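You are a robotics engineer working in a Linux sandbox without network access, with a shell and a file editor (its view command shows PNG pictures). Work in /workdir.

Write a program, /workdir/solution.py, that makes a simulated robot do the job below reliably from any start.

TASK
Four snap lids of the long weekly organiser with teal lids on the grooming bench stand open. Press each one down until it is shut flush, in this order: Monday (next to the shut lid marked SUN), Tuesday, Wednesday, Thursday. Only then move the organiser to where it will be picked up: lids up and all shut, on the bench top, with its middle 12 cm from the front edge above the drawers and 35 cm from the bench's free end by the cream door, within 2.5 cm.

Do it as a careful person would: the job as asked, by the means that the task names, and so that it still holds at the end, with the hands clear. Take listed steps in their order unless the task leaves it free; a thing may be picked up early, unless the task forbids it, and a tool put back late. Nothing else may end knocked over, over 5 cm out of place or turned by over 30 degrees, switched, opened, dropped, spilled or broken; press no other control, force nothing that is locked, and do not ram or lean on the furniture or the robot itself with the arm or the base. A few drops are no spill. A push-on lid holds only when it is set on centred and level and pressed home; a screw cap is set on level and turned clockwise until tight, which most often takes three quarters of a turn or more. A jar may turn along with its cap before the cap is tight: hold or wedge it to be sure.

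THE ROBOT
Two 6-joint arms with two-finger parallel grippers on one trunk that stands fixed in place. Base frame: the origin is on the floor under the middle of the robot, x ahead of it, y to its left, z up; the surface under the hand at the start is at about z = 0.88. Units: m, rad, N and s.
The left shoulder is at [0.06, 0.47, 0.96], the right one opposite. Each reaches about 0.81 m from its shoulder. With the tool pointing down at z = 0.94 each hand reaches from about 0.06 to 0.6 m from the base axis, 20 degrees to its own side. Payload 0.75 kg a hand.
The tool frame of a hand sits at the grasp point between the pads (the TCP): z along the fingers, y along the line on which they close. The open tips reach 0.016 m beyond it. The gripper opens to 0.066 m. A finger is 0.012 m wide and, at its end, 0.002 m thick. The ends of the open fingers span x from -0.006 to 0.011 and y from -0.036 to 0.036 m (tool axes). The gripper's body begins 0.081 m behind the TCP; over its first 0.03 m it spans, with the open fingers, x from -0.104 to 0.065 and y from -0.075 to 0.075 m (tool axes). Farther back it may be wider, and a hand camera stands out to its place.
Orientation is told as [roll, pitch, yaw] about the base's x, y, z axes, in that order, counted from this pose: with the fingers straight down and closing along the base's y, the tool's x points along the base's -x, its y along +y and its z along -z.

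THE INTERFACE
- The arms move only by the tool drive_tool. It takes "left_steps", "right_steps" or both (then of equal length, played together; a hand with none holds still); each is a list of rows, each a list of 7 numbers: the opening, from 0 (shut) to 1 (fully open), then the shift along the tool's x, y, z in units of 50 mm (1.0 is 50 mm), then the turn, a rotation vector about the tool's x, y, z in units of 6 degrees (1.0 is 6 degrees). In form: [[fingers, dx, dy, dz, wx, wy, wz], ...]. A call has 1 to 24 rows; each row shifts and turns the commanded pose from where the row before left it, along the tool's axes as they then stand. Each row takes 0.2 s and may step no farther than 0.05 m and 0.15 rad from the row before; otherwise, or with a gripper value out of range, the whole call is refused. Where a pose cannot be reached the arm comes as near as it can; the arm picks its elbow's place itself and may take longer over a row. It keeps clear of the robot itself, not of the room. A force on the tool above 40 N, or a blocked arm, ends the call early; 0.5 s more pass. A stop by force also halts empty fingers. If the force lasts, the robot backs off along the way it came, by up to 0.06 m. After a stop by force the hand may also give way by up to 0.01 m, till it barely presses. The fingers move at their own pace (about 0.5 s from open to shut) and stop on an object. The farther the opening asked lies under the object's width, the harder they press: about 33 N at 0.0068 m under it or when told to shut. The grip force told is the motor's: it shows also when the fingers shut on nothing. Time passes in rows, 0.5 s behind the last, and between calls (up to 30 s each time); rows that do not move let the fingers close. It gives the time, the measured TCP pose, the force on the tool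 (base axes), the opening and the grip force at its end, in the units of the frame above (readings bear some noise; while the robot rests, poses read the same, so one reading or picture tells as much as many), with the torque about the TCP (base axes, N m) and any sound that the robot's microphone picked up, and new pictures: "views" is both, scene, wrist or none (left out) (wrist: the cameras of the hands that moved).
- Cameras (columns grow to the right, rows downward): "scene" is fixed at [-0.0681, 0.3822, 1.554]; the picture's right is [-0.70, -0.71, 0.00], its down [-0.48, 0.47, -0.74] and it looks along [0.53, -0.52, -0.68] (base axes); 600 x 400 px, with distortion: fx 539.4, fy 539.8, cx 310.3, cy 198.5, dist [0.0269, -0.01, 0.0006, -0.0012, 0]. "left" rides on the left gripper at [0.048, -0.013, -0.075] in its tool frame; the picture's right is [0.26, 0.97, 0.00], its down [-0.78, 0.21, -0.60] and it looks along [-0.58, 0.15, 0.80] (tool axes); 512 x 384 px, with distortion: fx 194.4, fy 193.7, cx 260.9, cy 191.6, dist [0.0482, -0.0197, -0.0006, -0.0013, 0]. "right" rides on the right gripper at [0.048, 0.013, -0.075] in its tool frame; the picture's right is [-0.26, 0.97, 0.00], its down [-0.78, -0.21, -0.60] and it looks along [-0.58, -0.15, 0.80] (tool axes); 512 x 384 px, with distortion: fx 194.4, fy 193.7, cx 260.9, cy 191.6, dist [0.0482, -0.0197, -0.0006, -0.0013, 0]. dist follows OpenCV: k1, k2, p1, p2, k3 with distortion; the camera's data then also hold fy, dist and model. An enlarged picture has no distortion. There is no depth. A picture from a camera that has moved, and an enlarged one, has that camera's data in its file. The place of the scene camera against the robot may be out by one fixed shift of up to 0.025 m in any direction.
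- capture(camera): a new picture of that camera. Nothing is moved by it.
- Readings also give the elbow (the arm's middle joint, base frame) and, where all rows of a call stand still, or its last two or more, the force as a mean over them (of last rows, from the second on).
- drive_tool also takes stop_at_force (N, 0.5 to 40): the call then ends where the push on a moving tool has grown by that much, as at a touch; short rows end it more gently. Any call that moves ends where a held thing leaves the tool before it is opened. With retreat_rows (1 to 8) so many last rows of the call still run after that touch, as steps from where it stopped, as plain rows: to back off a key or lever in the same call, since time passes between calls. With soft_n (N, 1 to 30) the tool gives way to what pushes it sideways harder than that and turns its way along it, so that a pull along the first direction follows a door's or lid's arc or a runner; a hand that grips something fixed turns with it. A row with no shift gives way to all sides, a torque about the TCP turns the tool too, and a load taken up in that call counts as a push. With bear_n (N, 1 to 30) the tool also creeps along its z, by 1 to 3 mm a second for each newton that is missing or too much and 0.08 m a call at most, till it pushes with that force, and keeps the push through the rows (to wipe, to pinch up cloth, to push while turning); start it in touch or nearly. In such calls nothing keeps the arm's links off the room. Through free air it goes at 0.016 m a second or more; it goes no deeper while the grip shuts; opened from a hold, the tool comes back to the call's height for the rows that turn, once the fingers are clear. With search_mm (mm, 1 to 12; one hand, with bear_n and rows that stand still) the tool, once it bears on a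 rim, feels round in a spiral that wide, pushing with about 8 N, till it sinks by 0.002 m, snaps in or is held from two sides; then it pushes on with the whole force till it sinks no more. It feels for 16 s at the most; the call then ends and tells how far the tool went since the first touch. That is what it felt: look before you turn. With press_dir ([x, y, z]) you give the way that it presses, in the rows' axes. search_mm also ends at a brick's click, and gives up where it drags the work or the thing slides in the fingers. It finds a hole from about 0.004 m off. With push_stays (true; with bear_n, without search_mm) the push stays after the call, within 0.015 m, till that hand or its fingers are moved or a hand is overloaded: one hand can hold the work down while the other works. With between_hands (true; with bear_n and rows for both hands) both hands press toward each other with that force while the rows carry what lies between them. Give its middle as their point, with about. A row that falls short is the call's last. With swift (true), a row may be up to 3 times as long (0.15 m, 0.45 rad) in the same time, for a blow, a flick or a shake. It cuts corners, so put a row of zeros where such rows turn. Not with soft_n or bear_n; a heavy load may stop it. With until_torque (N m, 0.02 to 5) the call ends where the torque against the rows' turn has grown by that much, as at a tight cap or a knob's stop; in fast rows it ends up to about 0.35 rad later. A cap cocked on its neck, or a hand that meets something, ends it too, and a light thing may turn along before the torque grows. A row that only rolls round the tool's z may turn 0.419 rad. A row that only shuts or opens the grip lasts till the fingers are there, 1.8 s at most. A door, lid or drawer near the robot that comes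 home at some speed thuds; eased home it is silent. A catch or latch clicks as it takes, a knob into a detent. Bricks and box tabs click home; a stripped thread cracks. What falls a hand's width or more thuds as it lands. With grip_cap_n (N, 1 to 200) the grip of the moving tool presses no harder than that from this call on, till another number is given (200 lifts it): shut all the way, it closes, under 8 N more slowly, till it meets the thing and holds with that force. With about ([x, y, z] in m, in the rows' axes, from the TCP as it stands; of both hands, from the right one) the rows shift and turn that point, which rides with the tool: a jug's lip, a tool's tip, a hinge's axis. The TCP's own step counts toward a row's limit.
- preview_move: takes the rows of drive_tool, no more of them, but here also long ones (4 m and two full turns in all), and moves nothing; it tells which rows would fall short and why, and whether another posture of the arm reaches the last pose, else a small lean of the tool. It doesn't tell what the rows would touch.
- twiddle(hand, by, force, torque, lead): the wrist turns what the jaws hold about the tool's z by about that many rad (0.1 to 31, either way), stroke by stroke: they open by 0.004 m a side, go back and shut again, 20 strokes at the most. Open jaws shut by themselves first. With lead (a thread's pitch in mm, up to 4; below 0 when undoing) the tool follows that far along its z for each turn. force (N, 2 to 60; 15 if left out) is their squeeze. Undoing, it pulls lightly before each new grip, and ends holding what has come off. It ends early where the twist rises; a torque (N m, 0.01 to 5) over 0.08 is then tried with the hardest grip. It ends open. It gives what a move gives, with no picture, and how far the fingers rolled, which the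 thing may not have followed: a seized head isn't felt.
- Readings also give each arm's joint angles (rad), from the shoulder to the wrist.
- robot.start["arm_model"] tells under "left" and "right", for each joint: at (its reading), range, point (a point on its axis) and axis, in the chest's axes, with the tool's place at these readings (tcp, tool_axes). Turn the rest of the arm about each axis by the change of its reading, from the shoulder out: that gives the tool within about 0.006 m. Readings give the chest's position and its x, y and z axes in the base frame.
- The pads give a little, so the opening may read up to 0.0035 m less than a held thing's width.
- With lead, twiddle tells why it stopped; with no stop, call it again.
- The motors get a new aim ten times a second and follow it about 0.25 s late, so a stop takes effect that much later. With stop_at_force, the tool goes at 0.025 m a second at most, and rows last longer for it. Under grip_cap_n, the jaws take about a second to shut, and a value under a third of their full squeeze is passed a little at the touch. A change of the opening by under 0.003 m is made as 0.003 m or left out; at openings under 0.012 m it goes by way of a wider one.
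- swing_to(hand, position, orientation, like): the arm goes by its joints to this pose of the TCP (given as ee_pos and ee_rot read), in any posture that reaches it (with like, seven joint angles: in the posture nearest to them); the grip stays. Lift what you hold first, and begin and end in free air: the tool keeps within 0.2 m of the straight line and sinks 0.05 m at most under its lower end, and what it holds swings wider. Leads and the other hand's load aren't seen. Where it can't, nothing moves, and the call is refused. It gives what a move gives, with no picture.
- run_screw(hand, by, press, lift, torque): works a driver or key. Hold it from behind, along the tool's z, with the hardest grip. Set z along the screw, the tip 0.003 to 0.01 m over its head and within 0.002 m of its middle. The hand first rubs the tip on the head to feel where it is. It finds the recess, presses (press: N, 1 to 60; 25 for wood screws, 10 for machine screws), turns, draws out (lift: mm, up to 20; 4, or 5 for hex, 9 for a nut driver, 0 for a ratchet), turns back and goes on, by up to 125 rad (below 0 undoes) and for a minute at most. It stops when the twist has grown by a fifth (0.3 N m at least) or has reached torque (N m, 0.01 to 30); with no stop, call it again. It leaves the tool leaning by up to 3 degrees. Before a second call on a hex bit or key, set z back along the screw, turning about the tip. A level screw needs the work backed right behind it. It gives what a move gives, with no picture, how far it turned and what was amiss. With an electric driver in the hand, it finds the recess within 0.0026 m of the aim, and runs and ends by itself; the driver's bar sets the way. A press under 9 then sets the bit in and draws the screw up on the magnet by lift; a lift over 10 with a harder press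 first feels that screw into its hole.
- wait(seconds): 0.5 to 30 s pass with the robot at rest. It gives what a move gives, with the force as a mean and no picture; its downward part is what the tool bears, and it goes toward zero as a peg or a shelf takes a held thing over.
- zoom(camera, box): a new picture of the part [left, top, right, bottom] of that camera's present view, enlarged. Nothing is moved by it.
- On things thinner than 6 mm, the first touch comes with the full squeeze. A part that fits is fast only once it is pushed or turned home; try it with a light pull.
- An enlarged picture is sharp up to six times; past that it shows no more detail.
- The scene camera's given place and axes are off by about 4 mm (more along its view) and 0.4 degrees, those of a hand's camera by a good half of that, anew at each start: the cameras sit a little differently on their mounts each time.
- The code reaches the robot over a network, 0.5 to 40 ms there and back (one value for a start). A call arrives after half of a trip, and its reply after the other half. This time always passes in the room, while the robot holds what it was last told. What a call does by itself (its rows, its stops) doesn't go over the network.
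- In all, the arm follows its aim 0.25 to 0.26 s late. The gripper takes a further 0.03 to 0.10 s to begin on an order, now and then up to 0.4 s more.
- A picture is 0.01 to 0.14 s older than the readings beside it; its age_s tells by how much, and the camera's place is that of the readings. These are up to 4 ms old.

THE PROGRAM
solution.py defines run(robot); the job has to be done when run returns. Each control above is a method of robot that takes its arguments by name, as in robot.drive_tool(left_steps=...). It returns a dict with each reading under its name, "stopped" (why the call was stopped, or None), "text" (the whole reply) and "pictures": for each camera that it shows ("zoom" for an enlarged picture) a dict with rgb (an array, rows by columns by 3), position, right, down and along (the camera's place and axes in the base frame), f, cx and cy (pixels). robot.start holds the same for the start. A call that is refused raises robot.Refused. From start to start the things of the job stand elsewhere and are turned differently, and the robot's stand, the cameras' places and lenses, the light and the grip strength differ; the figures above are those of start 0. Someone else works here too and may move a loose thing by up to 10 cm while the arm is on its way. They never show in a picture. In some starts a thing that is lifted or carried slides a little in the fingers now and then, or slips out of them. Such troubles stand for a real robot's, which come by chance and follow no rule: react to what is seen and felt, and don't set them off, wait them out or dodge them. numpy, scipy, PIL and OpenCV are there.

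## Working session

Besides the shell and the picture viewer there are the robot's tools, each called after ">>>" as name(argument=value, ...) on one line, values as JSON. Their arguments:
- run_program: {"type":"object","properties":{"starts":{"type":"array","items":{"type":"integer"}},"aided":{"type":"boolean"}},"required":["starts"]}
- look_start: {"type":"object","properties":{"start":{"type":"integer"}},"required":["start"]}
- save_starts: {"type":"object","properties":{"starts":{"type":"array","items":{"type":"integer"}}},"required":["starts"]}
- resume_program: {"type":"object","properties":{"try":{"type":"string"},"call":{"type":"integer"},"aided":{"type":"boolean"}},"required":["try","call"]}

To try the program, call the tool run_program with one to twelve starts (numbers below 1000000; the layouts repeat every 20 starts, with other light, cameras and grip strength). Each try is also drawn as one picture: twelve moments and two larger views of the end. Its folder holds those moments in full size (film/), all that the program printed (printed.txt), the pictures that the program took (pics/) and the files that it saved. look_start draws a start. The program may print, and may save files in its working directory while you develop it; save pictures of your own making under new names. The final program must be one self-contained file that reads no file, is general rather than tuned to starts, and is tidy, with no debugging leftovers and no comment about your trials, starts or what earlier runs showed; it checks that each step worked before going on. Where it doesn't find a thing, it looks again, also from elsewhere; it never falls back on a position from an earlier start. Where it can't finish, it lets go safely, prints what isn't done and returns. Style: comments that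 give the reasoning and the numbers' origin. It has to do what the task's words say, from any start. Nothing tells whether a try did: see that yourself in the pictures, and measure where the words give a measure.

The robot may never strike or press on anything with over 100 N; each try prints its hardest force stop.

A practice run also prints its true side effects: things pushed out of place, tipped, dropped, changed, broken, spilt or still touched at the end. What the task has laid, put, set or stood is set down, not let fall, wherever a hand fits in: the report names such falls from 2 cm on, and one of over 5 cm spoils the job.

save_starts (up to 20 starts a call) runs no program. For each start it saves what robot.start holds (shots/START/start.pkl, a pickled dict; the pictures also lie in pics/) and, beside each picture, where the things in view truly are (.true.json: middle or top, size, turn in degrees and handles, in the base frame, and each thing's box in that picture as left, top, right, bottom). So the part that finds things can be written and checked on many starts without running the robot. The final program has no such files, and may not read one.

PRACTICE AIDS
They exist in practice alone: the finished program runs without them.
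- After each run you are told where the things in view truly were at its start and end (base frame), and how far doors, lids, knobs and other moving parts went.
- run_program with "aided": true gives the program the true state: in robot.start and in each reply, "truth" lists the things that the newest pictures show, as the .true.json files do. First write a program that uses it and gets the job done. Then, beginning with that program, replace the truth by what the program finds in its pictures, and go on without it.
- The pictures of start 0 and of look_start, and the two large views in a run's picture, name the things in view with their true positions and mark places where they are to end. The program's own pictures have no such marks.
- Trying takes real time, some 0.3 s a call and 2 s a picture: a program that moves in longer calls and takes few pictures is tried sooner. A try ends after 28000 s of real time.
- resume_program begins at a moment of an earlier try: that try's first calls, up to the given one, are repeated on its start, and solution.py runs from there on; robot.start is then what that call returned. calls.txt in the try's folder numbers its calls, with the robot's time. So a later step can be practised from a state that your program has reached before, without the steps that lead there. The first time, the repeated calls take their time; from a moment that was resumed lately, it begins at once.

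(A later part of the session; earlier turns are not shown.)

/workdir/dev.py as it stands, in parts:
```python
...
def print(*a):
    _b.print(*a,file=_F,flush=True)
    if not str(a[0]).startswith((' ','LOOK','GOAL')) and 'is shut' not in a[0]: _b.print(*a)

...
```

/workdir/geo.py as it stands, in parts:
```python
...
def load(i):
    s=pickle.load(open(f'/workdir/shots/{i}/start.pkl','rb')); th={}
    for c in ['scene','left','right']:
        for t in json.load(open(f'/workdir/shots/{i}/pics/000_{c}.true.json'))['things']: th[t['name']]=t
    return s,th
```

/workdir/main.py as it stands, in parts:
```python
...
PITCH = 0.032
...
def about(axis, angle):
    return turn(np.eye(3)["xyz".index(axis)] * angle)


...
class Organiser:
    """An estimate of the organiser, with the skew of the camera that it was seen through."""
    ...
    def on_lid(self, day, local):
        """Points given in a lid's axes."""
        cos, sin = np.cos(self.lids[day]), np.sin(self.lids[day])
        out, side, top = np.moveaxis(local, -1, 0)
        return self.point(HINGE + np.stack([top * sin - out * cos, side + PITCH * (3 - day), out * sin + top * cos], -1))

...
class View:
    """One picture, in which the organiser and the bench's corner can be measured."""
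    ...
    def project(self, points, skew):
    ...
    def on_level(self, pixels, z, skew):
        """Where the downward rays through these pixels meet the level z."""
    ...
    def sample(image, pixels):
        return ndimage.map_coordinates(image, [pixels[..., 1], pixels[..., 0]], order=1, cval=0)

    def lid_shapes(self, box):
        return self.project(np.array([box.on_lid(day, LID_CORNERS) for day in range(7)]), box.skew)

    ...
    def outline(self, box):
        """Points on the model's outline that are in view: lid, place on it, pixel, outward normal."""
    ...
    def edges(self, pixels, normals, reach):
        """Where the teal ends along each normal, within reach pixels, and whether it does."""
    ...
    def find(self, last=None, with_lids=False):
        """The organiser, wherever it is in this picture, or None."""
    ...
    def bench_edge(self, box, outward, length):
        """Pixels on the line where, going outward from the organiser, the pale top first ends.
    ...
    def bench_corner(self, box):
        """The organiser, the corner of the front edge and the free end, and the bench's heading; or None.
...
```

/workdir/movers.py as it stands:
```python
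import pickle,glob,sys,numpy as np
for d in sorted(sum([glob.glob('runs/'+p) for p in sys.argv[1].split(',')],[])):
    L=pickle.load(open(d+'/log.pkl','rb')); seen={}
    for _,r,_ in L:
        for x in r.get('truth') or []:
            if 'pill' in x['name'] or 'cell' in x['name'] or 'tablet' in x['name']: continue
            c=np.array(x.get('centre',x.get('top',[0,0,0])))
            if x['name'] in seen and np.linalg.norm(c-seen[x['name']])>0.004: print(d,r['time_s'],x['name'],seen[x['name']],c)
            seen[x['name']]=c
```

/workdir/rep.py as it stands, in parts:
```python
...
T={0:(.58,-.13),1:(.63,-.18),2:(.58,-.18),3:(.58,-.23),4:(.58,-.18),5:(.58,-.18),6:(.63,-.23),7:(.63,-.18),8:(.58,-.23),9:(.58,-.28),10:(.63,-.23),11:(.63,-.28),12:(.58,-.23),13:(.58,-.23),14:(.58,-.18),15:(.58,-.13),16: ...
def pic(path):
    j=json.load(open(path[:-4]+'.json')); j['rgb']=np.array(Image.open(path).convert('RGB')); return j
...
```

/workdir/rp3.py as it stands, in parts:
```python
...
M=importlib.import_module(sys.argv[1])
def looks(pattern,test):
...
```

```bash
cd /workdir; python summ.py 014; python movers.py '014_*'; grep -v -E '^ +(mv|nudge)' runs/014_start108/dev.txt | cut -c1-230
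```

```text
108 end [ -1. -14.]  -1.0  surveyerr [[7.0, -0.0], [-0.0, -13.0], [-1.0, -15.0]] press ['9/26', '2/15', '6/13', '3/20'] moved [[-43.0, -161.0, '0'], [-9.0, -19.0, '-1']] FAIL 0 SEARCH 0 nocorner 1 looks 22
209 end [2. 0.]  0.0 [ surveyerr [[-1.0, -1.0], [-0.0, -6.0]] press ['5/27', '2/18', '2/20', '1/15'] moved [[-57.0, -81.0, '0']] FAIL 0 SEARCH 0 nocorner 0 looks 16
314 end [6. 3.]  -1.0  surveyerr [[4.0, -2.0], [1.0, -6.0]] press ['4/21', '6/14', '3/18', '2/12'] moved [[-30.0, -140.0, '-1']] FAIL 0 SEARCH 0 nocorner 0 looks 15
424 end [-4. -3.]  -2.0  surveyerr [[-2.0, -5.0], [-1.0, -14.0]] press ['2/19', '2/18', '3/19', '5/26'] moved [[-48.0, -120.0, '-2']] FAIL 0 SEARCH 0 nocorner 0 looks 15
537 end [ 2. -1.]  -1.0  surveyerr [[1.0, -0.0], [0.0, -7.0]] press ['5/24', '3/18', '6/14', '4/23'] moved [[-38.0, -106.0, '-1']] FAIL 0 SEARCH 0 nocorner 0 looks 16
650 end [ 5. -2.]  -1.0  surveyerr [[3.0, -2.0], [0.0, -5.0]] press ['8/15', '2/14', '2/17', '0/12'] moved [[-30.0, -94.0, '-1']] FAIL 0 SEARCH 0 nocorner 0 looks 14
LOOK l t10.3 lean 31 d [ 6.   5.2 -5.3] -0.2 skew [-1.8 -0.7  0.6] lids [ 0.  73.9 74.  74.  74.   0.   0. ] TRUE [ 0.422 -0.032  0.88 ] 0 tilt 0 [75. 75. 75. 75.] 
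  NEAR [-1.3 -0.3  0.2] | d [ 4.7  4.9 -5. ] 0.2 skew [-
      ! 24.6 None ['heard: click'] [  6.6 -13.   25.7]
  PRESS steps 9 F [  6.6 -13.   25.7] drift [ 0.9 -1.1 -2.4] click True tip [-10.4  64.1  31.4]
LOOK l t28.0 lean 30 d [ 7.5  5.7 -3.6] 0.6 skew [-1.8 -2.2  0.6] lids [ 0.  0. 73. 73. 73.  0.  0.] TRUE [ 0.417 -0.032  0.88 ] 3 tilt 0 [-0. 75. 75. 75.] 
Monday is shut
LOOK l t30.2 lean 31 d [ 7.8  5.2 -3.8] 0.6 skew [-1.8 -2.4  0.6] lids [ 0.   0.  72.7 72.7 72.7  0.   0. ] TRUE [ 0.417 -0.032  0.88 ] 3 tilt 0 [-0. 75. 75. 75.] 
  NEAR [-0.9 -0.4 -2.2] | d [ 6.9  4.8 -6. ] 0.8 skew [-
      ! 38.9 None ['heard: click'] [-0.9 -2.3 14.6]
  PRESS steps 2 F [-0.9 -2.3 14.6] drift [ 0.6 -0.6 -1.6] click True tip [-15.1  29.4  29.8]
LOOK l t42.4 lean 31 d [ 9.2  4.9 -3.7] -0.3 skew [-1.8 -2.7  0.6] lids [ 0.   0.   0.  72.5 72.5  0.   0. ] TRUE [ 0.417 -0.032  0.88 ] 4 tilt 0 [-0.  0. 75. 75.] 
Tuesday is shut
LOOK r t53.3 lean 35 d [-2.7 11.4  6.6] 0.2 skew [-1.4  0.4 -0.4] lids [ 0.   0.   0.  73.  72.9  0.   0. ] TRUE [ 0.417 -0.032  0.88 ] 4 tilt 0 [-0.  0. 75. 75.] 
  NEAR [-0.4 -0.8 -1.4] | d [-3.2 10.6  5.3] -0.1 skew [
      ! 65.3 None ['heard: click'] [ 6.2 15.  12.7]
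  PRESS steps 6 F [ 6.2 15.  12.7] drift [ 0.8  0.4 -3.4] click True tip [-13.8  -0.4  26.7]
LOOK r t69.0 lean 35 d [-2.  11.   7.4] 0.7 skew [-1.5  0.2 -0.4] lids [ 0.  0.  0.  0. 73.  0.  0.] TRUE [ 0.42  -0.035  0.88 ] 4 tilt 0 [-0. -0. -0. 75.] 
Wednesday is shut
LOOK r t71.0 lean 30 d [-0.2  9.9  6.5] 0.4 skew [-1.2  0.1 -0.4] lids [ 0.   0.   0.   0.  72.7  0.   0. ] TRUE [ 0.42  -0.035  0.88 ] 4 tilt 0 [-0. -0. -0. 75.] 
  NEAR [-1.6  0.1 -2.1] | d [-1.8 10.   4.4] 0.2 skew [-
      ! 80.8 None ['heard: click'] [ 5.2  9.7 20. ]
  PRESS steps 3 F [ 5.2  9.7 20. ] drift [ 0.9  1.5 -2.7] click True tip [-10.2 -32.   25.9]
LOOK r t84.2 lean 30 d [ 1.2 10.   6.6] 0.3 skew [-1.3 -0.3 -0.4] lids [0. 0. 0. 0. 0. 0. 0.] TRUE [ 0.421 -0.034  0.88 ] 4 tilt 0 [-0. -0. -0. -0.] 
Thursday is shut
LOOK r t91.3 lean 45 d [ 5.4  9.1 -0.5] 0.2 skew [ 1.2 -0.4  1.8] lids [0. 0. 0. 0. 0. 0. 0.] TRUE [ 0.421 -0.034  0.88 ] 4 tilt 0 [-0. -0. -0. -0.] 
  CORNER (array([0.258, 0.15 , 0.882]), np.float64(2.1), array([ 0.3, -1.9,  1.8])) [39, 43]
LOOK r t93.4 lean 45 d [7.9 5.  1.8] 0.2 skew [ 0.3 -1.5  1.8] lids [0. 0. 0. 0. 0. 0. 0.] TRUE [ 0.421 -0.034  0.88 ] 4 tilt 0 [-0. -0. -0. -0.] 
  CORNER None [0, 44]
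LOOK r t95.8 lean 45 d [9.6 4.6 3.7] -0.1 skew [-0.4 -1.1  1.8] lids [0. 0. 0. 0. 0. 0. 0.] TRUE [ 0.421 -0.034  0.88 ] 4 tilt 0 [-0. -0. -0. -0.] 
  CORNER (array([0.253, 0.159, 0.88 ]), np.float64(0.6), array([0.7, 0.5, 1.8])) [79, 47]
GOAL [ 0.3808 -0.1919  0.8804] 0.6 rel [ -44.  -166.5]
LOOK r t98.8 lean 20 d [-0.2  5.8 -0.6] 0.1 skew [0.1 2.  1.1] lids [0. 0. 0. 0. 0. 0. 0.] TRUE [ 0.421 -0.034  0.88 ] 4 tilt 0 [-0. -0. -0. -0.] 
      HELD [0.424, -0.033, 0.898] yaw -86.0 tilt 0 tip [ 0.4193 -0.0277  0.8933] sun [0.414, 0.062, 0.911] sat [0.427, -0.129, 0.911]
      HELD [0.378, -0.037, 0.901] yaw -90.0 tilt 0 tip [ 0.3734 -0.0302  0.8976] sun [0.375, 0.059, 0.914] sat [0.375, -0.133, 0.915]
      HELD [0.376, -0.197, 0.905] yaw -90.0 tilt 2 tip [ 0.3732 -0.1942  0.8991] sun [0.374, -0.101, 0.92] sat [0.373, -0.293, 0.915]
      HELD [0.377, -0.196, 0.894] yaw -90.0 tilt 2 tip [ 0.3733 -0.1933  0.8887] sun [0.374, -0.101, 0.909] sat [0.373, -0.293, 0.905]
LOOK r t125.3 lean 30 d [ 0.3 10.1  6.5] 0.0 skew [-1.3 -0.2 -1.1] lids [0. 0. 0. 0. 0. 0. 0.] TRUE [ 0.378 -0.195  0.88 ] 0 tilt 0 [-0. -0. -0. -0.] 
LOOK r t132.4 lean 45 d [ 5.   2.3 -1.9] 0.0 skew [ 1.2 -0.1  1.7] lids [0. 0. 0. 0. 0. 0. 0.] TRUE [ 0.378 -0.195  0.88 ] 0 tilt 0 [-0. -0. -0. -0.] 
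  CORNER (array([0.248, 0.149, 0.878]), np.float64(0.3), array([0.8, 1.6, 1.7])) [122, 37]
LOOK r t134.4 lean 45 d [ 1.3 -6.   1.5] 0.2 skew [-1.1  1.2  1.7] lids [0. 0. 0. 0. 0. 0. 0.] TRUE [ 0.378 -0.195  0.88 ] 0 tilt 0 [-0. -0. -0. -0.] 
  CORNER (array([0.249, 0.132, 0.88 ]), np.float64(-0.2), array([-0.8,  2.4,  1.7])) [127, 35]
LOOK r t136.8 lean 45 d [ 2.8 -7.9  3.3] 0.0 skew [-1.6  1.   1.7] lids [0. 0. 0. 0. 0. 0. 0.] TRUE [ 0.378 -0.195  0.88 ] 0 tilt 0 [-0. -0. -0. -0.] 
  CORNER (array([0.249, 0.132, 0.882]), np.float64(-0.3), array([-1.3,  2.3,  1.7])) [132, 37]
GOAL [ 0.3675 -0.2194  0.8816] -0.3 rel [ -8.5 -17.6]
LOOK r t139.9 lean 20 d [ 0.2  1.2 -1.6] 0.3 skew [0.7 2.1 1. ] lids [0. 0. 0. 0. 0. 0. 0.] TRUE [ 0.378 -0.195  0.88 ] 0 tilt 0 [-0. -0. -0. -0.] 
LOOK r t141.6 lean 20 d [ 0.3  1.8 -1.1] 0.3 skew [0.7 2.4 1. ] lids [0. 0. 0. 0. 0. 0. 0.] TRUE [ 0.378 -0.195  0.88 ] 0 tilt 0 [-0. -0. -0. -0.] 
      HELD [0.378, -0.195, 0.902] yaw -90.0 tilt 0 tip [ 0.3744 -0.1916  0.8949] sun [0.375, -0.099, 0.915] sat [0.374, -0.291, 0.915]
      HELD [0.371, -0.197, 0.903] yaw -91.0 tilt 0 tip [ 0.3686 -0.1929  0.896 ] sun [0.37, -0.101, 0.916] sat [0.366, -0.293, 0.916]
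      HELD [0.366, -0.215, 0.904] yaw -91.0 tilt 0 tip [ 0.3638 -0.2112  0.8966] sun [0.365, -0.119, 0.917] sat [0.362, -0.311, 0.916]
      HELD [0.368, -0.215, 0.894] yaw -91.0 tilt 0 tip [ 0.3647 -0.2117  0.8866] sun [0.366, -0.119, 0.907] sat [0.363, -0.311, 0.907]
LOOK r t163.5 lean 30 d [ 0.6 10.4  6. ] 0.2 skew [-1.6 -0.1 -1.2] lids [0. 0. 0. 0. 0. 0. 0.] TRUE [ 0.369 -0.214  0.88 ] -1 tilt 0 [-0. -0. -0. -0.] 
LOOK r t170.6 lean 45 d [ 6.1  2.6 -2. ] 0.2 skew [ 1.3 -0.3  1.8] lids [0. 0. 0. 0. 0. 0. 0.] TRUE [ 0.369 -0.214  0.88 ] -1 tilt 0 [-0. -0. -0. -0.] 
  CORNER (array([0.249, 0.147, 0.878]), np.float64(0.2), array([0.7, 1.6, 1.8])) [128, 35]
LOOK r t172.7 lean 45 d [ 3.5 -5.9  1.3] 0.4 skew [-1.   0.6  1.8] lids [0. 0. 0. 0. 0. 0. 0.] TRUE [ 0.369 -0.214  0.88 ] -1 tilt 0 [-0. -0. -0. -0.] 
  CORNER (array([0.248, 0.131, 0.88 ]), np.float64(-0.1), array([-0.7,  2.5,  1.8])) [129, 26]
LOOK r t174.8 lean 45 d [ 3.7 -8.3  3. ] 0.3 skew [-1.6  0.9  1.8] lids [0. 0. 0. 0. 0. 0. 0.] TRUE [ 0.369 -0.214  0.88 ] -1 tilt 0 [-0. -0. -0. -0.] 
  CORNER (array([0.249, 0.128, 0.881]), np.float64(-0.2), array([-1.3,  2.2,  1.8])) [136, 34]
GOAL [ 0.3679 -0.222   0.8813] -0.2 rel [-0.1 -0.7]
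the organiser stands 1 mm from its place, all lids shut
 END [ 0.369 -0.214  0.88 ] -1.0 [-0. -0. -0. -0. -0. -0. -0.]
```

```bash
cd /workdir && OMP_NUM_THREADS=1 python rp3.py main '014_*' '[(0,0)]'; ls runs/014_start108/pics | grep right.png | tail -12
```

```text
32
(0, 0) fail 1 mean [ 0.6 -5.1 -1.4 -0.  -3.8  0.4] sd [2.9 5.3 0.8 0.6 4.8 0.7] max [11.4 16.2  3.5  1.6 14.5  2.1]
014_start108/pics/083_right.png [11. -2.]
014_start108/pics/085_right.png [nan nan]
014_start108/pics/118_right.png [ -0. -13.]
014_start108/pics/120_right.png [ -1. -12.]
014_start108/pics/150_right.png [ -1. -14.]
014_start108/pics/152_right.png [ -1. -15.]
014_start209/pics/069_right.png [-8. -1.]
014_start209/pics/104_right.png [ -0. -10.]
014_start209/pics/106_right.png [-1. -9.]
014_start314/pics/115_right.png [  0. -10.]
014_start424/pics/106_right.png [ -0. -11.]
014_start424/pics/108_right.png [ -1. -16.]
014_start537/pics/117_right.png [ 0. -6.]
014_start537/pics/119_right.png [ 0. -8.]
014_start650/pics/103_right.png [ 0. -7.]
118_right.png
120_right.png
122_right.png
124_right.png
130_right.png
132_right.png
134_right.png
136_right.png
145_right.png
148_right.png
150_right.png
152_right.png
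```

```bash
cd /workdir && cat > ov2.py <<'E'
import sys,numpy as np,cv2
sys.argv=['x','main']+sys.argv[1:]
import rp3,rep,main as M
from PIL import Image
ims=[]
for p,n,arm,true,yaw,lids in rp3.looks(sys.argv[2],lambda j:j['position'][2]>1.09 and j['along'][2]<-0.95):
    if not any(k in p for k in sys.argv[3].split(',')): continue
    v=M.View(rep.pic(p),arm); box=v.find(M.Organiser(true,np.radians(yaw),np.zeros(7)))
    im=rep.pic(p)['rgb'].copy(); im[v.free==0]=im[v.free==0]//2+np.uint8([100,0,0])
    K=2; im=cv2.resize(im,None,fx=K,fy=K,interpolation=cv2.INTER_CUBIC)
    def dot(q,c): cv2.circle(im,tuple(((q+.5)*K-.5).round().astype(int).tolist()),1,c)
    for o in np.array([[-1,0,0],[0,1,0]]):
        e=v.bench_edge(box,o,0)
        for q in ([] if e is None else e): dot(q,(255,0,255))
    d,l,px,nn=v.outline(box); seen,f=v.edges(px,nn,3)
    for q in seen[f]: dot(q,(255,255,0))
    ims.append(im); print(p,np.degrees(box.skew).round(1),box.place.round(4),len(d))
while len(ims)%2: ims.append(ims[0]*0)
Image.fromarray(np.vstack([np.hstack(ims[i:i+2]) for i in range(0,len(ims),2)])).save('v.png')
E
python ov2.py '014_start108,014_start424' 't108/pics/116,t108/pics/118,t108/pics/120,t424/pics/108'
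```

```text
runs/014_start108/pics/116_right.png [ 1.2 -0.1  1.7] [ 0.383  -0.1928  0.8781] 95
runs/014_start108/pics/118_right.png [-1.1  1.2  1.7] [ 0.3793 -0.201   0.8815] 83
runs/014_start108/pics/120_right.png [-1.6  1.   1.7] [ 0.3808 -0.2029  0.8833] 66
runs/014_start424/pics/108_right.png [-1.7 -5.3  4.8] [ 0.3666 -0.1594  0.8757] 84
```

View /workdir/v.png

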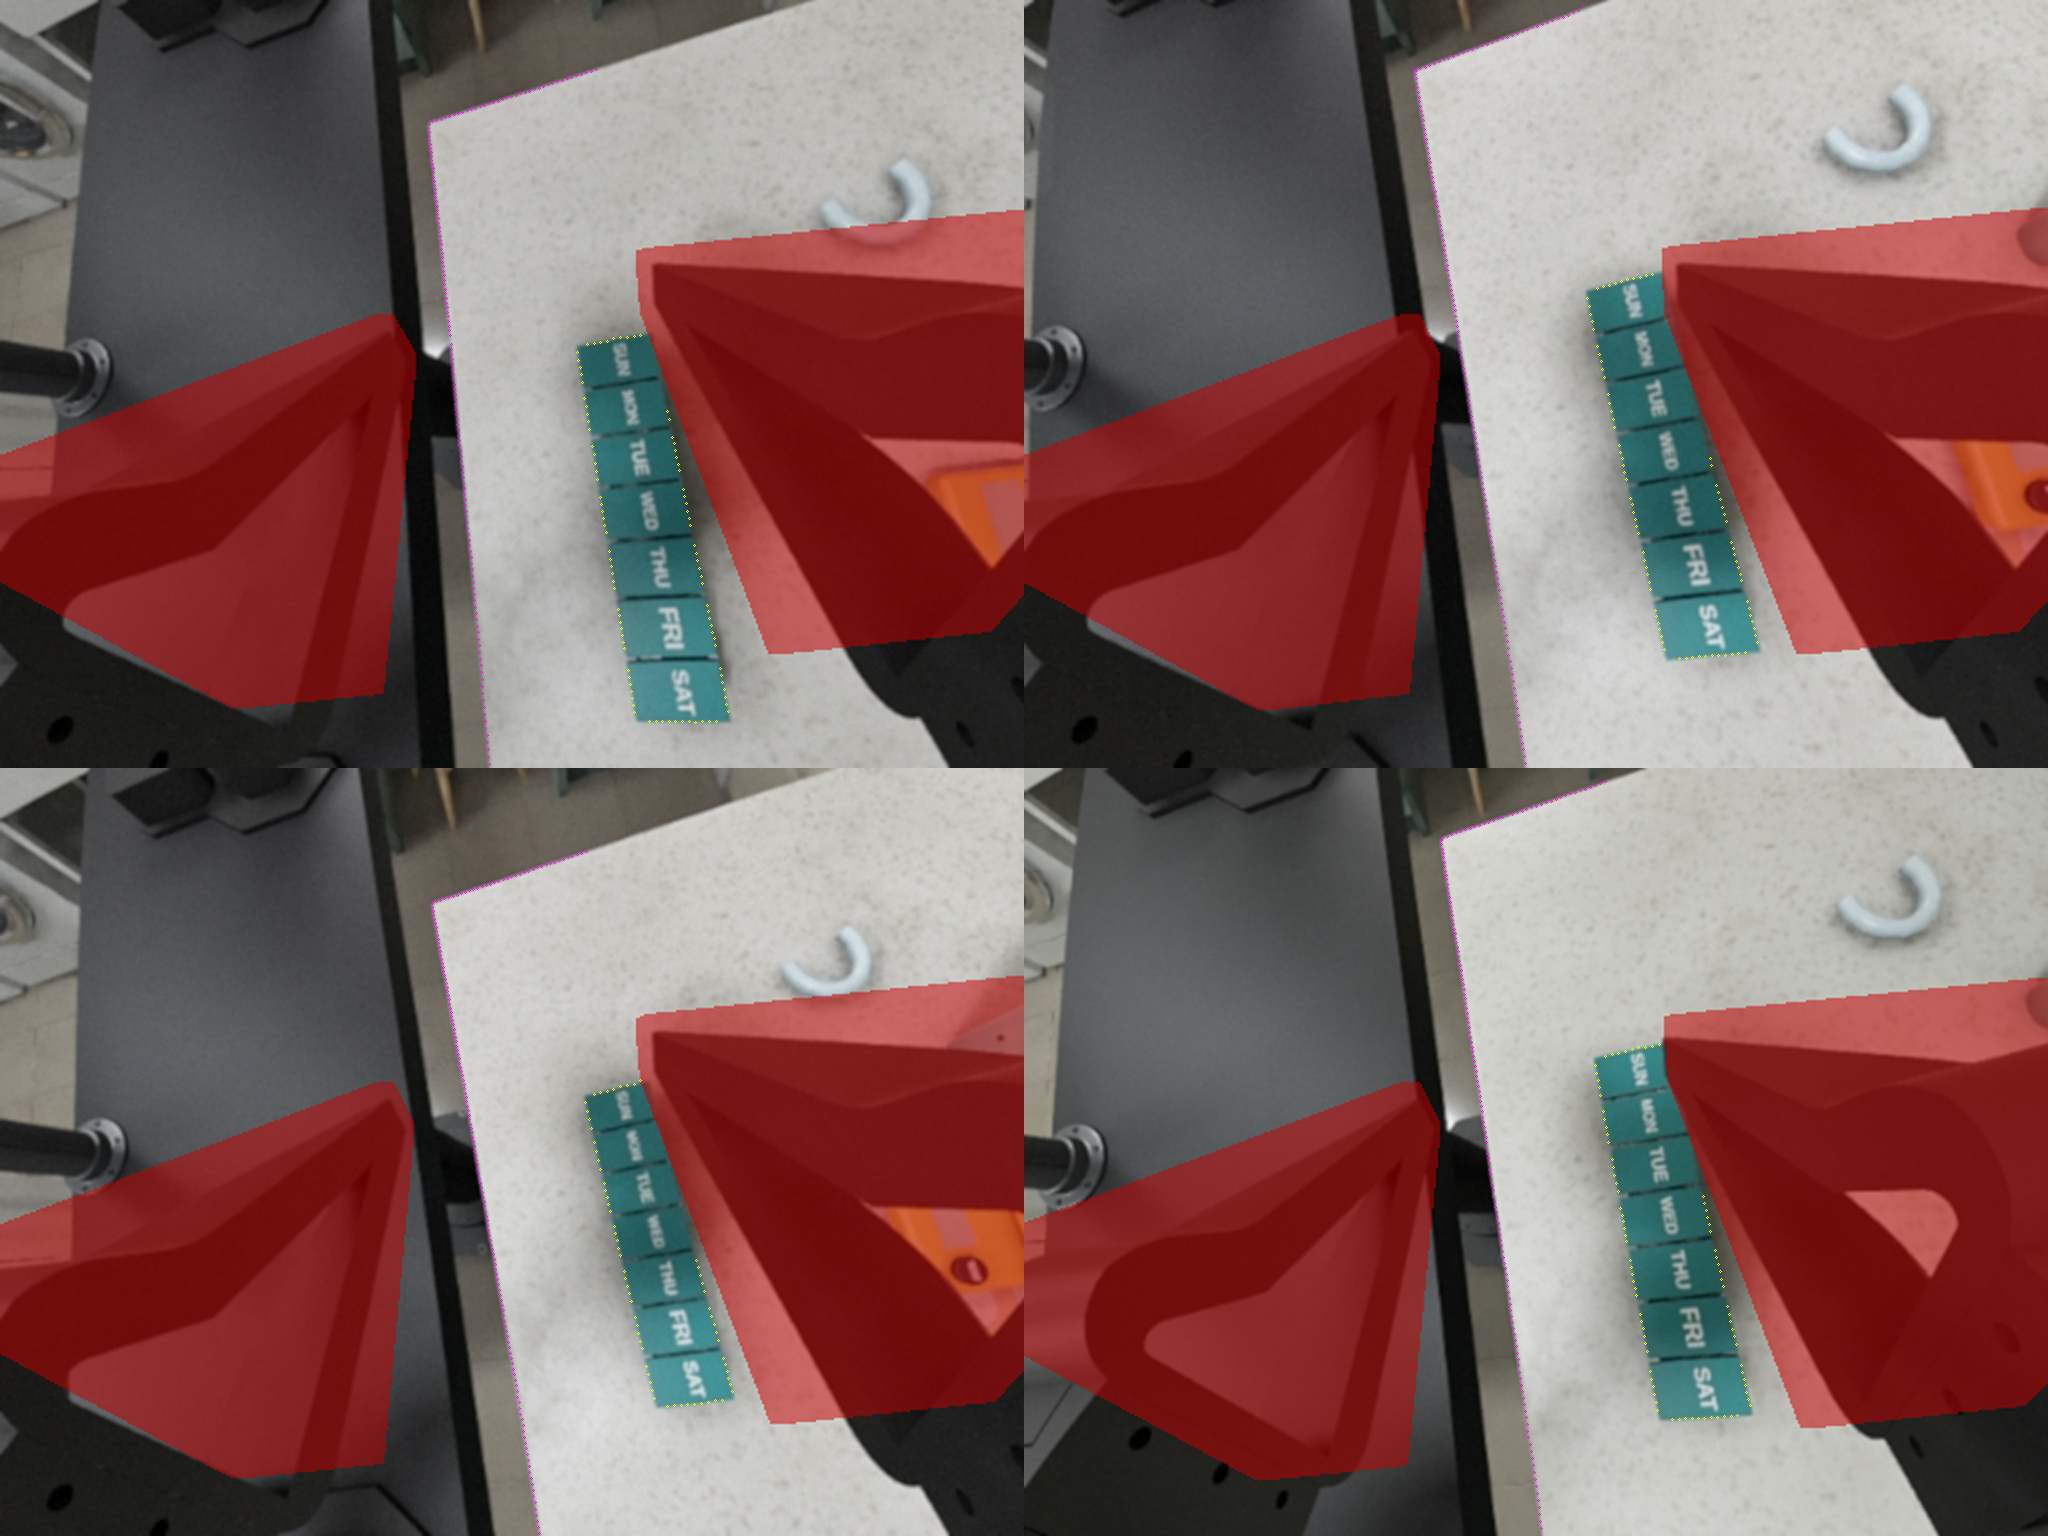

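```bash
cd /workdir && cat > gp.py <<'E'
import sys,numpy as np,cv2,pickle,os
sys.argv=['x','main']+sys.argv[1:]
import rp3,rep,main as M
from scipy import optimize
from multiprocessing import Pool
def prep(a):
    p,n,arm,true,yaw,lids=a
    v=M.View(rep.pic(p),arm); box=v.find(M.Organiser(true,np.radians(yaw),np.zeros(7)))
    if not box: return None
    if not v.bench_corner(box): return None
    E=[v.bench_edge(box,np.array([-1,0,0]),.16),v.bench_edge(box,np.array([0,1,0]),.07)]
    return a,box,E
if __name__=='__main__':
    S=list(rp3.looks(sys.argv[2],lambda j:j['position'][2]>1.09 and j['along'][2]<-0.95))
    with Pool() as pool: R=[r for r in pool.map(prep,S) if r]
    pickle.dump(R,open('surv.pkl','wb')); print(len(R))
E
OMP_NUM_THREADS=1 python gp.py '011_*,012_*,014_*'
cat > gp2.py <<'E'
import sys,numpy as np,cv2,pickle
import rep,main as M
from main import *
R=pickle.load(open('surv.pkl','rb'))
def gaps(v,box,img,frac):
    along,out=np.linspace(-0.006,0.006,25),np.linspace(0.010,0.044,9)
    local=np.stack(np.broadcast_arrays(out[:,None],PITCH/2+along,0.002),-1)
    res=[]
    for day in range(1,7):
        px=v.project(box.on_lid(day,local),box.skew)
        ok=(v.sample(v.free,px)>0).all(1)
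        if ok.sum()<3: continue
        prof=np.median(ndimage.map_coordinates(img,[px[ok][...,1],px[ok][...,0]],order=3),0)
        prof=prof-np.linspace(prof[:3].mean(),prof[-3:].mean(),25)
        w=np.maximum(frac*prof.min()-prof,0)
        mid=np.array([out[ok].mean(),PITCH/2+w@along/w.sum(),0.002])
        res.append((day,mid[0],mid[1]-PITCH/2,v.project(box.on_lid(day,mid),box.skew)))
    return res
def fit(v,box,edges,G,wg,ws):
    def unpack(x): return Organiser(x[:3],x[3],box.lids,[x[4],x[5],box.skew[2]])
    def off(x): return [((v.on_level(p,x[2],unpack(x).skew)-[*x[6:8],0])@about('z',x[8]))[:,a] for a,p in enumerate(edges)]
    days=np.array([g[0] for g in G]); loc=np.array([[g[1],PITCH/2,0.002] for g in G]); seen=np.array([g[3] for g in G])
    def go(x):
        b=unpack(x); return (v.project(b.on_lid(days,loc),b.skew)-seen)@way
    way=seen[0]-seen[-1]; way/=np.linalg.norm(way)
    def mis(x): return np.r_[ws*(v.lid_shapes(unpack(x))-shapes).ravel(),np.concatenate(off(x))/0.002,(x[4:6]-v.skew[:2])/v.tilt_sd,wg*go(x)]
    shapes=v.lid_shapes(box)
    x=optimize.least_squares(mis,np.r_[box.place,box.yaw,box.skew[:2],box.place[:2],0]).x
    return unpack(x),np.r_[x[6:8],x[2]],x[8],go(x)
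cf=[(0,.3,0),(5,.3,0),(10,.3,0),(10,.1,0),(5,.3,1),(10,.3,1),(10,.1,1)]
out={c:[] for c in cf}
for (p,n,arm,true,yaw,lids),box,E in R:
    v=View(rep.pic(p),arm); Gs=[gaps(v,box,v.light,.4),gaps(v,box,v.teal,.4)]
    for c in cf:
        b,cor,h,r=fit(v,box,E,Gs[c[2]],c[0],c[1])
        gt=np.r_[np.array(rep.T[n%20])+[-.21,.03],.88]; g=cor+about('z',h)@[.12,-.35,0]
        out[c].append([*(((g-b.place)-(gt-true))[:2]*1e3),r.std()])
    print(p[5:],*[int(round(out[c][-1][1])) for c in cf],np.round([g[2]*1e3 for g in Gs[0]],1),np.round([g[2]*1e3 for g in Gs[1]],1))
for c in cf:
    a=np.array(out[c]); print(c,a.mean(0).round(2),a.std(0).round(2),np.abs(a).max(0).round(2))
E
OMP_NUM_THREADS=1 python gp2.py
```

```text
78
011_start10/pics/068_right.png -1 -2 -2 -2 0 0 0 [ 0.1  0.5 -0.4 -0.5 -0.6 -0.4] [ 0.2 -0.1 -0.3 -0.3 -0.3 -0.4]
011_start10/pics/100_right.png 2 -6 -6 -6 -8 -9 -10 [ 0.5 -0.  -0.8 -0.7 -0.7 -0.6] [ 0.1 -0.3 -0.7 -0.8 -0.5  0.4]
011_start10/pics/133_right.png 1 -5 -5 -5 2 3 3 [ 0.3 -0.1 -0.7 -0.7 -0.7 -0.5] [-0.  -0.4 -0.6 -0.5 -0.5 -0.6]
011_start11/pics/071_right.png 0 -2 -3 -3 -1 -1 -1 [ 0.3 -0.1 -0.2 -0.4 -0.3 -0.3] [ 0.1 -0.1 -0.3 -0.4 -0.3 -0.3]
011_start11/pics/102_right.png 1 -2 -2 -2 -1 -1 -1 [ 0.2 -0.2 -0.2 -0.4 -0.4 -0.3] [-0.1 -0.2 -0.3 -0.4 -0.3 -0.2]
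011_start12/pics/075_right.png 1 -2 -3 -3 -1 -1 -1 [ 0.5  0.  -0.6 -0.7 -0.6 -0.7] [ 0.3 -0.1 -0.5 -0.5 -0.6 -0.5]
011_start12/pics/107_right.png 5 -3 -4 -4 1 1 1 [ 0.6  0.  -0.4 -0.6 -0.6 -0.6] [ 0.1 -0.2 -0.3 -0.5 -0.5 -0.5]
011_start2/pics/082_right.png 1 -3 -3 -3 -2 -2 -2 [ 0.1 -0.1 -0.6 -0.7 -0.5 -0.4] [-0.  -0.4 -0.6 -0.6 -0.4 -0.4]
011_start2/pics/114_right.png 6 -2 -3 -3 0 0 0 [ 0.1  0.1 -0.2 -0.6 -0.5 -0.3] [ 0.  -0.1 -0.4 -0.4 -0.4 -0.4]
011_start3/pics/069_right.png 1 -3 -3 -3 -1 -1 -1 [ 0.5  0.2 -0.4 -0.4 -0.5 -0.6] [ 0.3 -0.2 -0.5 -0.4 -0.4 -0.6]
011_start3/pics/101_right.png 4 -2 -3 -3 -1 -1 -1 [ 0.2  0.1 -0.3 -0.8 -0.6 -0.5] [ 0.1 -0.1 -0.4 -0.6 -0.5 -0.3]
011_start4/pics/247_right.png -5 -5 -4 -5 2 2 2 [ 0.8  0.6  0.3 -0.3 -0.1 -0.3] [ 0.4  0.5  0.2  0.1 -0.2 -0.4]
011_start5/pics/075_right.png 0 -3 -3 -3 -2 -2 -2 [ 0.4  0.1 -0.5 -0.6 -0.6 -0.6] [ 0.3 -0.1 -0.4 -0.5 -0.5 -0.6]
011_start5/pics/108_right.png -1 -3 -3 -3 0 0 0 [ 0.6  0.5  0.6 -0.2 -0.2 -0.3] [ 0.4  0.4  0.3  0.1 -0.1 -0.3]
011_start7/pics/096_right.png -1 -2 -2 -2 -3 -3 -3 [0.5 0.5 0.4 0.3 0.1 0.1] [0.4 0.3 0.2 0.1 0.  0.1]
011_start7/pics/122_right.png 6 -6 -7 -7 0 0 0 [ 0.2 -0.2 -0.7 -0.5 -0.6 -0.4] [-0.1 -0.3 -0.5 -0.5 -0.4 -0.4]
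011_start7/pics/150_right.png 4 -3 -3 -3 -1 -1 -1 [ 0.2 -0.   0.  -0.5 -0.6 -0.3] [ 0.  -0.  -0.4 -0.4 -0.3 -0.3]
012_start13/pics/062_right.png -4 -4 -4 -4 -1 -1 -1 [1.1 1.4 1.5 1.2 1.  0.6] [0.7 1.2 1.4 1.5 1.1 0.5]
012_start13/pics/064_right.png 1 -3 -4 -4 0 0 0 [ 0.6  0.1 -0.1 -0.4 -0.5 -0.4] [ 0.1 -0.2 -0.3 -0.3 -0.4 -0.5]
012_start13/pics/094_right.png -3 -1 -1 -1 -1 -1 -1 [ 0.6  0.7  0.7  0.4  0.3 -0.1] [0.5 0.6 0.6 0.6 0.3 0.1]
012_start14/pics/083_right.png 0 -3 -4 -4 -2 -2 -2 [ 0.7  0.2 -0.  -0.2 -0.3 -0.3] [ 0.3  0.2  0.  -0.  -0.2 -0.1]
012_start14/pics/085_right.png 1 -2 -2 -2 -2 -2 -2 [ 0.2 -0.4 -0.6 -0.6 -0.7 -0.8] [-0.  -0.5 -0.7 -0.8 -0.7 -0.6]
012_start14/pics/120_right.png 2 -4 -4 -4 0 0 0 [ 0.5 -0.4 -0.4 -0.5 -0.5 -0.6] [ 0.1 -0.2 -0.3 -0.4 -0.5 -0.5]
012_start14/pics/149_right.png 3 -1 -2 -2 -1 -1 -1 [ 0.3 -0.2 -0.3 -0.6 -0.5 -0.6] [-0.  -0.1 -0.4 -0.6 -0.4 -0.3]
012_start15/pics/078_right.png 0 -3 -3 -3 -2 -2 -2 [ 0.2 -0.2 -0.6 -0.6 -0.7 -0.6] [-0.1 -0.3 -0.6 -0.5 -0.6 -0.4]
012_start15/pics/080_right.png 1 -4 -4 -4 -2 -3 -3 [ 0.4 -0.1 -0.5 -0.6 -0.5 -0.6] [ 0.1 -0.3 -0.5 -0.5 -0.5 -0.4]
012_start15/pics/110_right.png 0 -3 -3 -4 -1 -1 -1 [ 0.2 -0.4 -0.6 -0.7 -0.6 -0.7] [-0.  -0.3 -0.5 -0.5 -0.5 -0.4]
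012_start16/pics/066_right.png 2 -1 -1 -2 0 0 0 [ 0.5 -0.5 -0.2 -0.8 -0.9 -0.8] [ 0.2 -0.  -0.4 -0.6 -0.7 -0.7]
012_start16/pics/068_right.png 3 -1 -1 -1 -1 -1 -1 [ 0.2 -0.1 -0.6 -0.8 -1.  -1. ] [ 0.1 -0.5 -0.7 -0.8 -1.1 -0.8]
012_start16/pics/100_right.png 5 0 0 0 1 1 1 [ 0.4 -0.1 -0.1 -0.5 -0.9 -0.7] [ 0.3  0.1 -0.3 -0.3 -0.5 -0.5]
012_start17/pics/078_right.png 1 -2 -2 -2 0 0 0 [ 0.3 -0.2 -0.4 -0.4 -0.3 -0.3] [-0.1 -0.2 -0.4 -0.3 -0.4 -0.4]
012_start17/pics/080_right.png 1 -2 -3 -3 -1 -2 -2 [ 0.2 -0.  -0.5 -0.7 -0.6 -0.5] [-0.  -0.5 -0.6 -0.6 -0.6 -0.5]
012_start17/pics/113_right.png 4 -5 -5 -5 2 2 2 [ 0.2 -0.1 -0.5 -0.7 -0.7 -0.4] [-0.1 -0.4 -0.5 -0.4 -0.5 -0.6]
012_start18/pics/070_right.png 0 -1 -1 -1 -1 -1 -1 [ 0.5  0.6  0.7  0.5  0.3 -0.2] [0.3 0.5 0.7 0.6 0.4 0.2]
012_start18/pics/072_right.png 0 -1 -1 -1 -1 -2 -2 [ 0.2 -0.1 -0.4 -0.5 -0.7 -0.7] [-0.1 -0.4 -0.5 -0.6 -0.6 -0.4]
012_start18/pics/100_right.png -1 -1 -2 -2 -2 -2 -2 [0.5 0.5 0.6 0.6 0.2 0. ] [0.5 0.4 0.6 0.6 0.4 0.3]
012_start19/pics/085_right.png 0 -4 -4 -4 -2 -2 -2 [ 0.7 -0.1 -0.5 -0.7 -0.6 -0.5] [ 0.1 -0.3 -0.6 -0.5 -0.4 -0.3]
012_start19/pics/116_right.png -2 -2 -2 -1 -1 -1 -1 [ 0.6  0.4  0.5  0.2  0.2 -0.3] [0.4 0.5 0.5 0.4 0.3 0. ]
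012_start24/pics/088_right.png -2 -3 -2 -2 0 0 0 [ 0.5 -0.4 -0.3 -0.6 -0.6 -0.5] [ 0.  -0.2 -0.4 -0.5 -0.8 -0.6]
012_start24/pics/090_right.png 1 -3 -3 -4 -1 -1 -1 [ 0.7  0.4 -0.4 -0.4 -0.4 -0.5] [ 0.2 -0.2 -0.2 -0.4 -0.5 -0.4]
012_start24/pics/117_right.png -7 -3 -2 -2 -2 -1 -2 [ 0.5  0.1 -0.  -0.2 -0.3 -0.5] [ 0.4  0.  -0.2 -0.1 -0.3 -0.4]
012_start28/pics/085_right.png -1 -1 -1 -1 -2 -2 -2 [ 0.4  0.3 -0.  -0.4 -0.5 -0.9] [ 0.3  0.1 -0.1 -0.2 -0.7 -0.3]
012_start28/pics/087_right.png 0 -3 -3 -3 -2 -2 -2 [ 0.6 -0.1 -0.5 -0.7 -0.8 -0.7] [ 0.1 -0.3 -0.6 -0.9 -0.8 -1. ]
012_start28/pics/191_right.png 1 -5 -5 -5 0 0 0 [ 0.5  0.1 -0.2 -0.6 -0.4 -0.5] [ 0.2 -0.  -0.2 -0.4 -0.4 -0.5]
012_start29/pics/066_right.png 2 -3 -3 -3 -1 -1 -1 [ 0.6 -0.2 -0.3 -0.7 -0.6 -0.7] [ 0.  -0.3 -0.3 -0.5 -0.8 -0.5]
012_start29/pics/068_right.png 4 -1 -1 -1 -2 -2 -2 [ 0.3 -0.3 -0.7 -0.7 -0.9 -0.9] [ 0.1 -0.5 -0.8 -0.8 -1.  -0.7]
012_start29/pics/099_right.png 1 0 0 0 1 1 1 [ 0.3  0.1 -0.  -0.4 -0.5 -0.7] [ 0.1  0.  -0.1 -0.1 -0.4 -0.3]
014_start108/pics/083_right.png -2 -2 -2 -2 -1 -1 -1 [ 0.6 -0.2 -0.3 -0.6 -0.6 -0.8] [-0.1 -0.2 -0.4 -0.7 -0.6 -0.6]
014_start108/pics/087_right.png 1 -1 -2 -2 0 0 0 [1.  0.9 0.9 0.5 0.3 0. ] [0.4 0.5 0.6 0.4 0.5 0.1]
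014_start108/pics/116_right.png -2 -3 -3 -3 0 1 1 [ 0.8  0.4  0.1  0.  -0.1 -0.4] [ 0.5  0.4  0.2  0.1 -0.2 -0.4]
014_start108/pics/118_right.png -13 -2 -2 -2 0 1 1 [1.4 1.9 2.  2.  1.5 0.8] [1.  1.8 2.  1.9 1.6 0.8]
014_start108/pics/120_right.png -12 -3 -2 -2 -2 -1 -1 [1.3 1.7 1.6 1.8 1.3 0.4] [1.  1.5 1.7 1.6 1.5 0.6]
014_start108/pics/148_right.png -4 -4 -4 -4 0 0 0 [ 0.8  0.5  0.1  0.  -0.2 -0.4] [ 0.4  0.3  0.1  0.  -0.1 -0.3]
014_start108/pics/150_right.png -14 -4 -4 -4 0 0 1 [1.7 1.9 2.1 2.  1.6 0.7] [1.  1.7 1.9 1.8 1.5 0.8]
014_start108/pics/152_right.png -15 0 1 1 0 2 2 [1.3 1.8 2.1 2.  1.4 0.6] [0.8 1.6 1.8 1.6 1.6 0.7]
014_start209/pics/067_right.png 1 -2 -2 -2 -1 -2 -2 [ 0.7  0.7  0.6  0.4  0.2 -0.1] [ 0.6  0.5  0.5  0.5  0.2 -0.1]
014_start209/pics/069_right.png -1 -2 -2 -2 1 1 1 [1.2 1.2 1.5 1.  0.9 0.3] [0.5 1.1 1.1 1.1 0.9 0.3]
014_start209/pics/071_right.png -2 -3 -3 -3 -2 -2 -2 [0.9 0.5 0.6 0.5 0.2 0. ] [0.6 0.5 0.5 0.6 0.2 0. ]
014_start209/pics/102_right.png -1 -4 -5 -5 0 0 0 [ 0.9  0.5  0.2  0.1 -0.2 -0.4] [ 0.4  0.3  0.2  0.1 -0.1 -0.2]
014_start209/pics/104_right.png -10 -2 -2 -2 0 0 0 [1.3 1.6 1.8 1.7 1.1 0.6] [0.8 1.4 1.5 1.4 1.2 0.6]
014_start209/pics/106_right.png -9 -1 0 0 -2 -1 -1 [ 1.1  1.2  1.2  1.   0.6 -0.1] [0.9 1.  0.9 1.1 0.8 0.2]
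014_start314/pics/079_right.png -1 -4 -4 -4 -2 -3 -3 [ 0.6  0.3 -0.1 -0.3 -0.2 -0.3] [ 0.1 -0.  -0.2 -0.2 -0.2 -0.1]
014_start314/pics/081_right.png -3 -3 -3 -3 -3 -3 -2 [0.7 1.1 1.  1.  0.8 0.3] [0.6 0.8 0.9 0.9 0.9 0.4]
014_start314/pics/113_right.png -2 -1 -1 -1 -1 -1 -1 [ 0.2  0.3 -0.2  0.  -0.2 -0.4] [ 0.2  0.1  0.1 -0.1  0.  -0.2]
014_start314/pics/115_right.png -10 -4 -4 -4 -1 0 0 [1.  1.1 1.3 1.2 1.  0.5] [0.6 1.  1.2 1.2 0.9 0.5]
014_start424/pics/076_right.png -4 -3 -2 -2 -1 0 -1 [ 0.6  0.5 -0.1  0.  -0.2 -0.3] [ 0.4  0.1 -0.1  0.  -0.2 -0.4]
014_start424/pics/078_right.png -5 -2 -2 -2 -2 -2 -2 [1.4 2.  2.2 1.9 1.6 0.8] [1.2 1.8 1.9 2.  1.6 0.9]
014_start424/pics/106_right.png -11 -3 -2 -2 -2 -1 -1 [ 0.9  0.6  0.2  0.2  0.1 -0.3] [ 0.6  0.4  0.3  0.   0.2 -0.1]
014_start424/pics/108_right.png -16 -10 -10 -10 -4 -3 -3 [1.9 2.4 2.1 2.  1.7 1. ] [1.  1.7 2.  2.1 1.6 1.2]
014_start537/pics/084_right.png 1 -5 -5 -5 -2 -2 -2 [ 0.8  0.3 -0.3 -0.3 -0.5 -0.5] [ 0.3  0.  -0.2 -0.2 -0.1 -0.1]
014_start537/pics/086_right.png -2 -3 -3 -3 -2 -2 -2 [0.8 1.1 0.7 0.8 0.6 0.2] [0.6 0.8 0.8 0.8 0.7 0.3]
014_start537/pics/115_right.png 4 -4 -5 -5 0 0 0 [ 0.6  0.4 -0.3 -0.4 -0.4 -0.5] [ 0.2  0.1 -0.3 -0.3 -0.2 -0.3]
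014_start537/pics/117_right.png -6 0 1 1 0 0 0 [0.8 1.2 1.4 1.  0.7 0.2] [0.6 1.1 1.1 1.  0.8 0.3]
014_start537/pics/119_right.png -8 -1 0 0 -1 0 0 [0.7 1.  0.8 1.  0.6 0. ] [0.7 0.8 0.8 1.1 0.7 0.2]
014_start650/pics/070_right.png -1 -4 -5 -5 -1 -1 -1 [ 0.5 -0.3 -0.3 -0.4 -0.4 -0.3] [ 0.1 -0.3 -0.4 -0.3 -0.4 -0.5]
014_start650/pics/072_right.png -3 -3 -3 -3 -3 -3 -3 [0.7 1.2 0.7 0.9 0.7 0.2] [0.6 0.7 0.7 0.8 0.6 0.2]
014_start650/pics/101_right.png -1 -7 -7 -7 2 2 2 [ 0.6  0.1 -0.2 -0.6 -0.5 -0.4] [ 0.1 -0.2 -0.3 -0.2 -0.2 -0.4]
014_start650/pics/103_right.png -7 -2 -2 -2 -1 -1 -1 [0.9 1.2 1.2 1.  0.6 0.3] [0.5 1.  1.  0.9 0.8 0.4]
(0, 0.3, 0) [ 1.02 -1.56  0.3 ] [2.42 4.83 0.07] [11.44 16.16  0.47]
(5, 0.3, 0) [ 1.41 -2.73  0.07] [2.22 1.6  0.04] [12.8   9.51  0.21]
(10, 0.3, 0) [ 1.39 -2.81  0.07] [2.23 1.79 0.04] [12.95  9.6   0.21]
(10, 0.1, 0) [ 1.37 -2.85  0.07] [2.24 1.84 0.04] [13.08  9.72  0.21]
(5, 0.3, 1) [ 1.23 -0.97  0.05] [2.24 1.4  0.02] [12.53  8.49  0.17]
(10, 0.3, 1) [ 1.23 -0.9   0.05] [2.25 1.56 0.02] [12.72  9.45  0.17]
(10, 0.1, 1) [ 1.21 -0.91  0.05] [2.27 1.6  0.02] [12.84  9.89  0.17]
```

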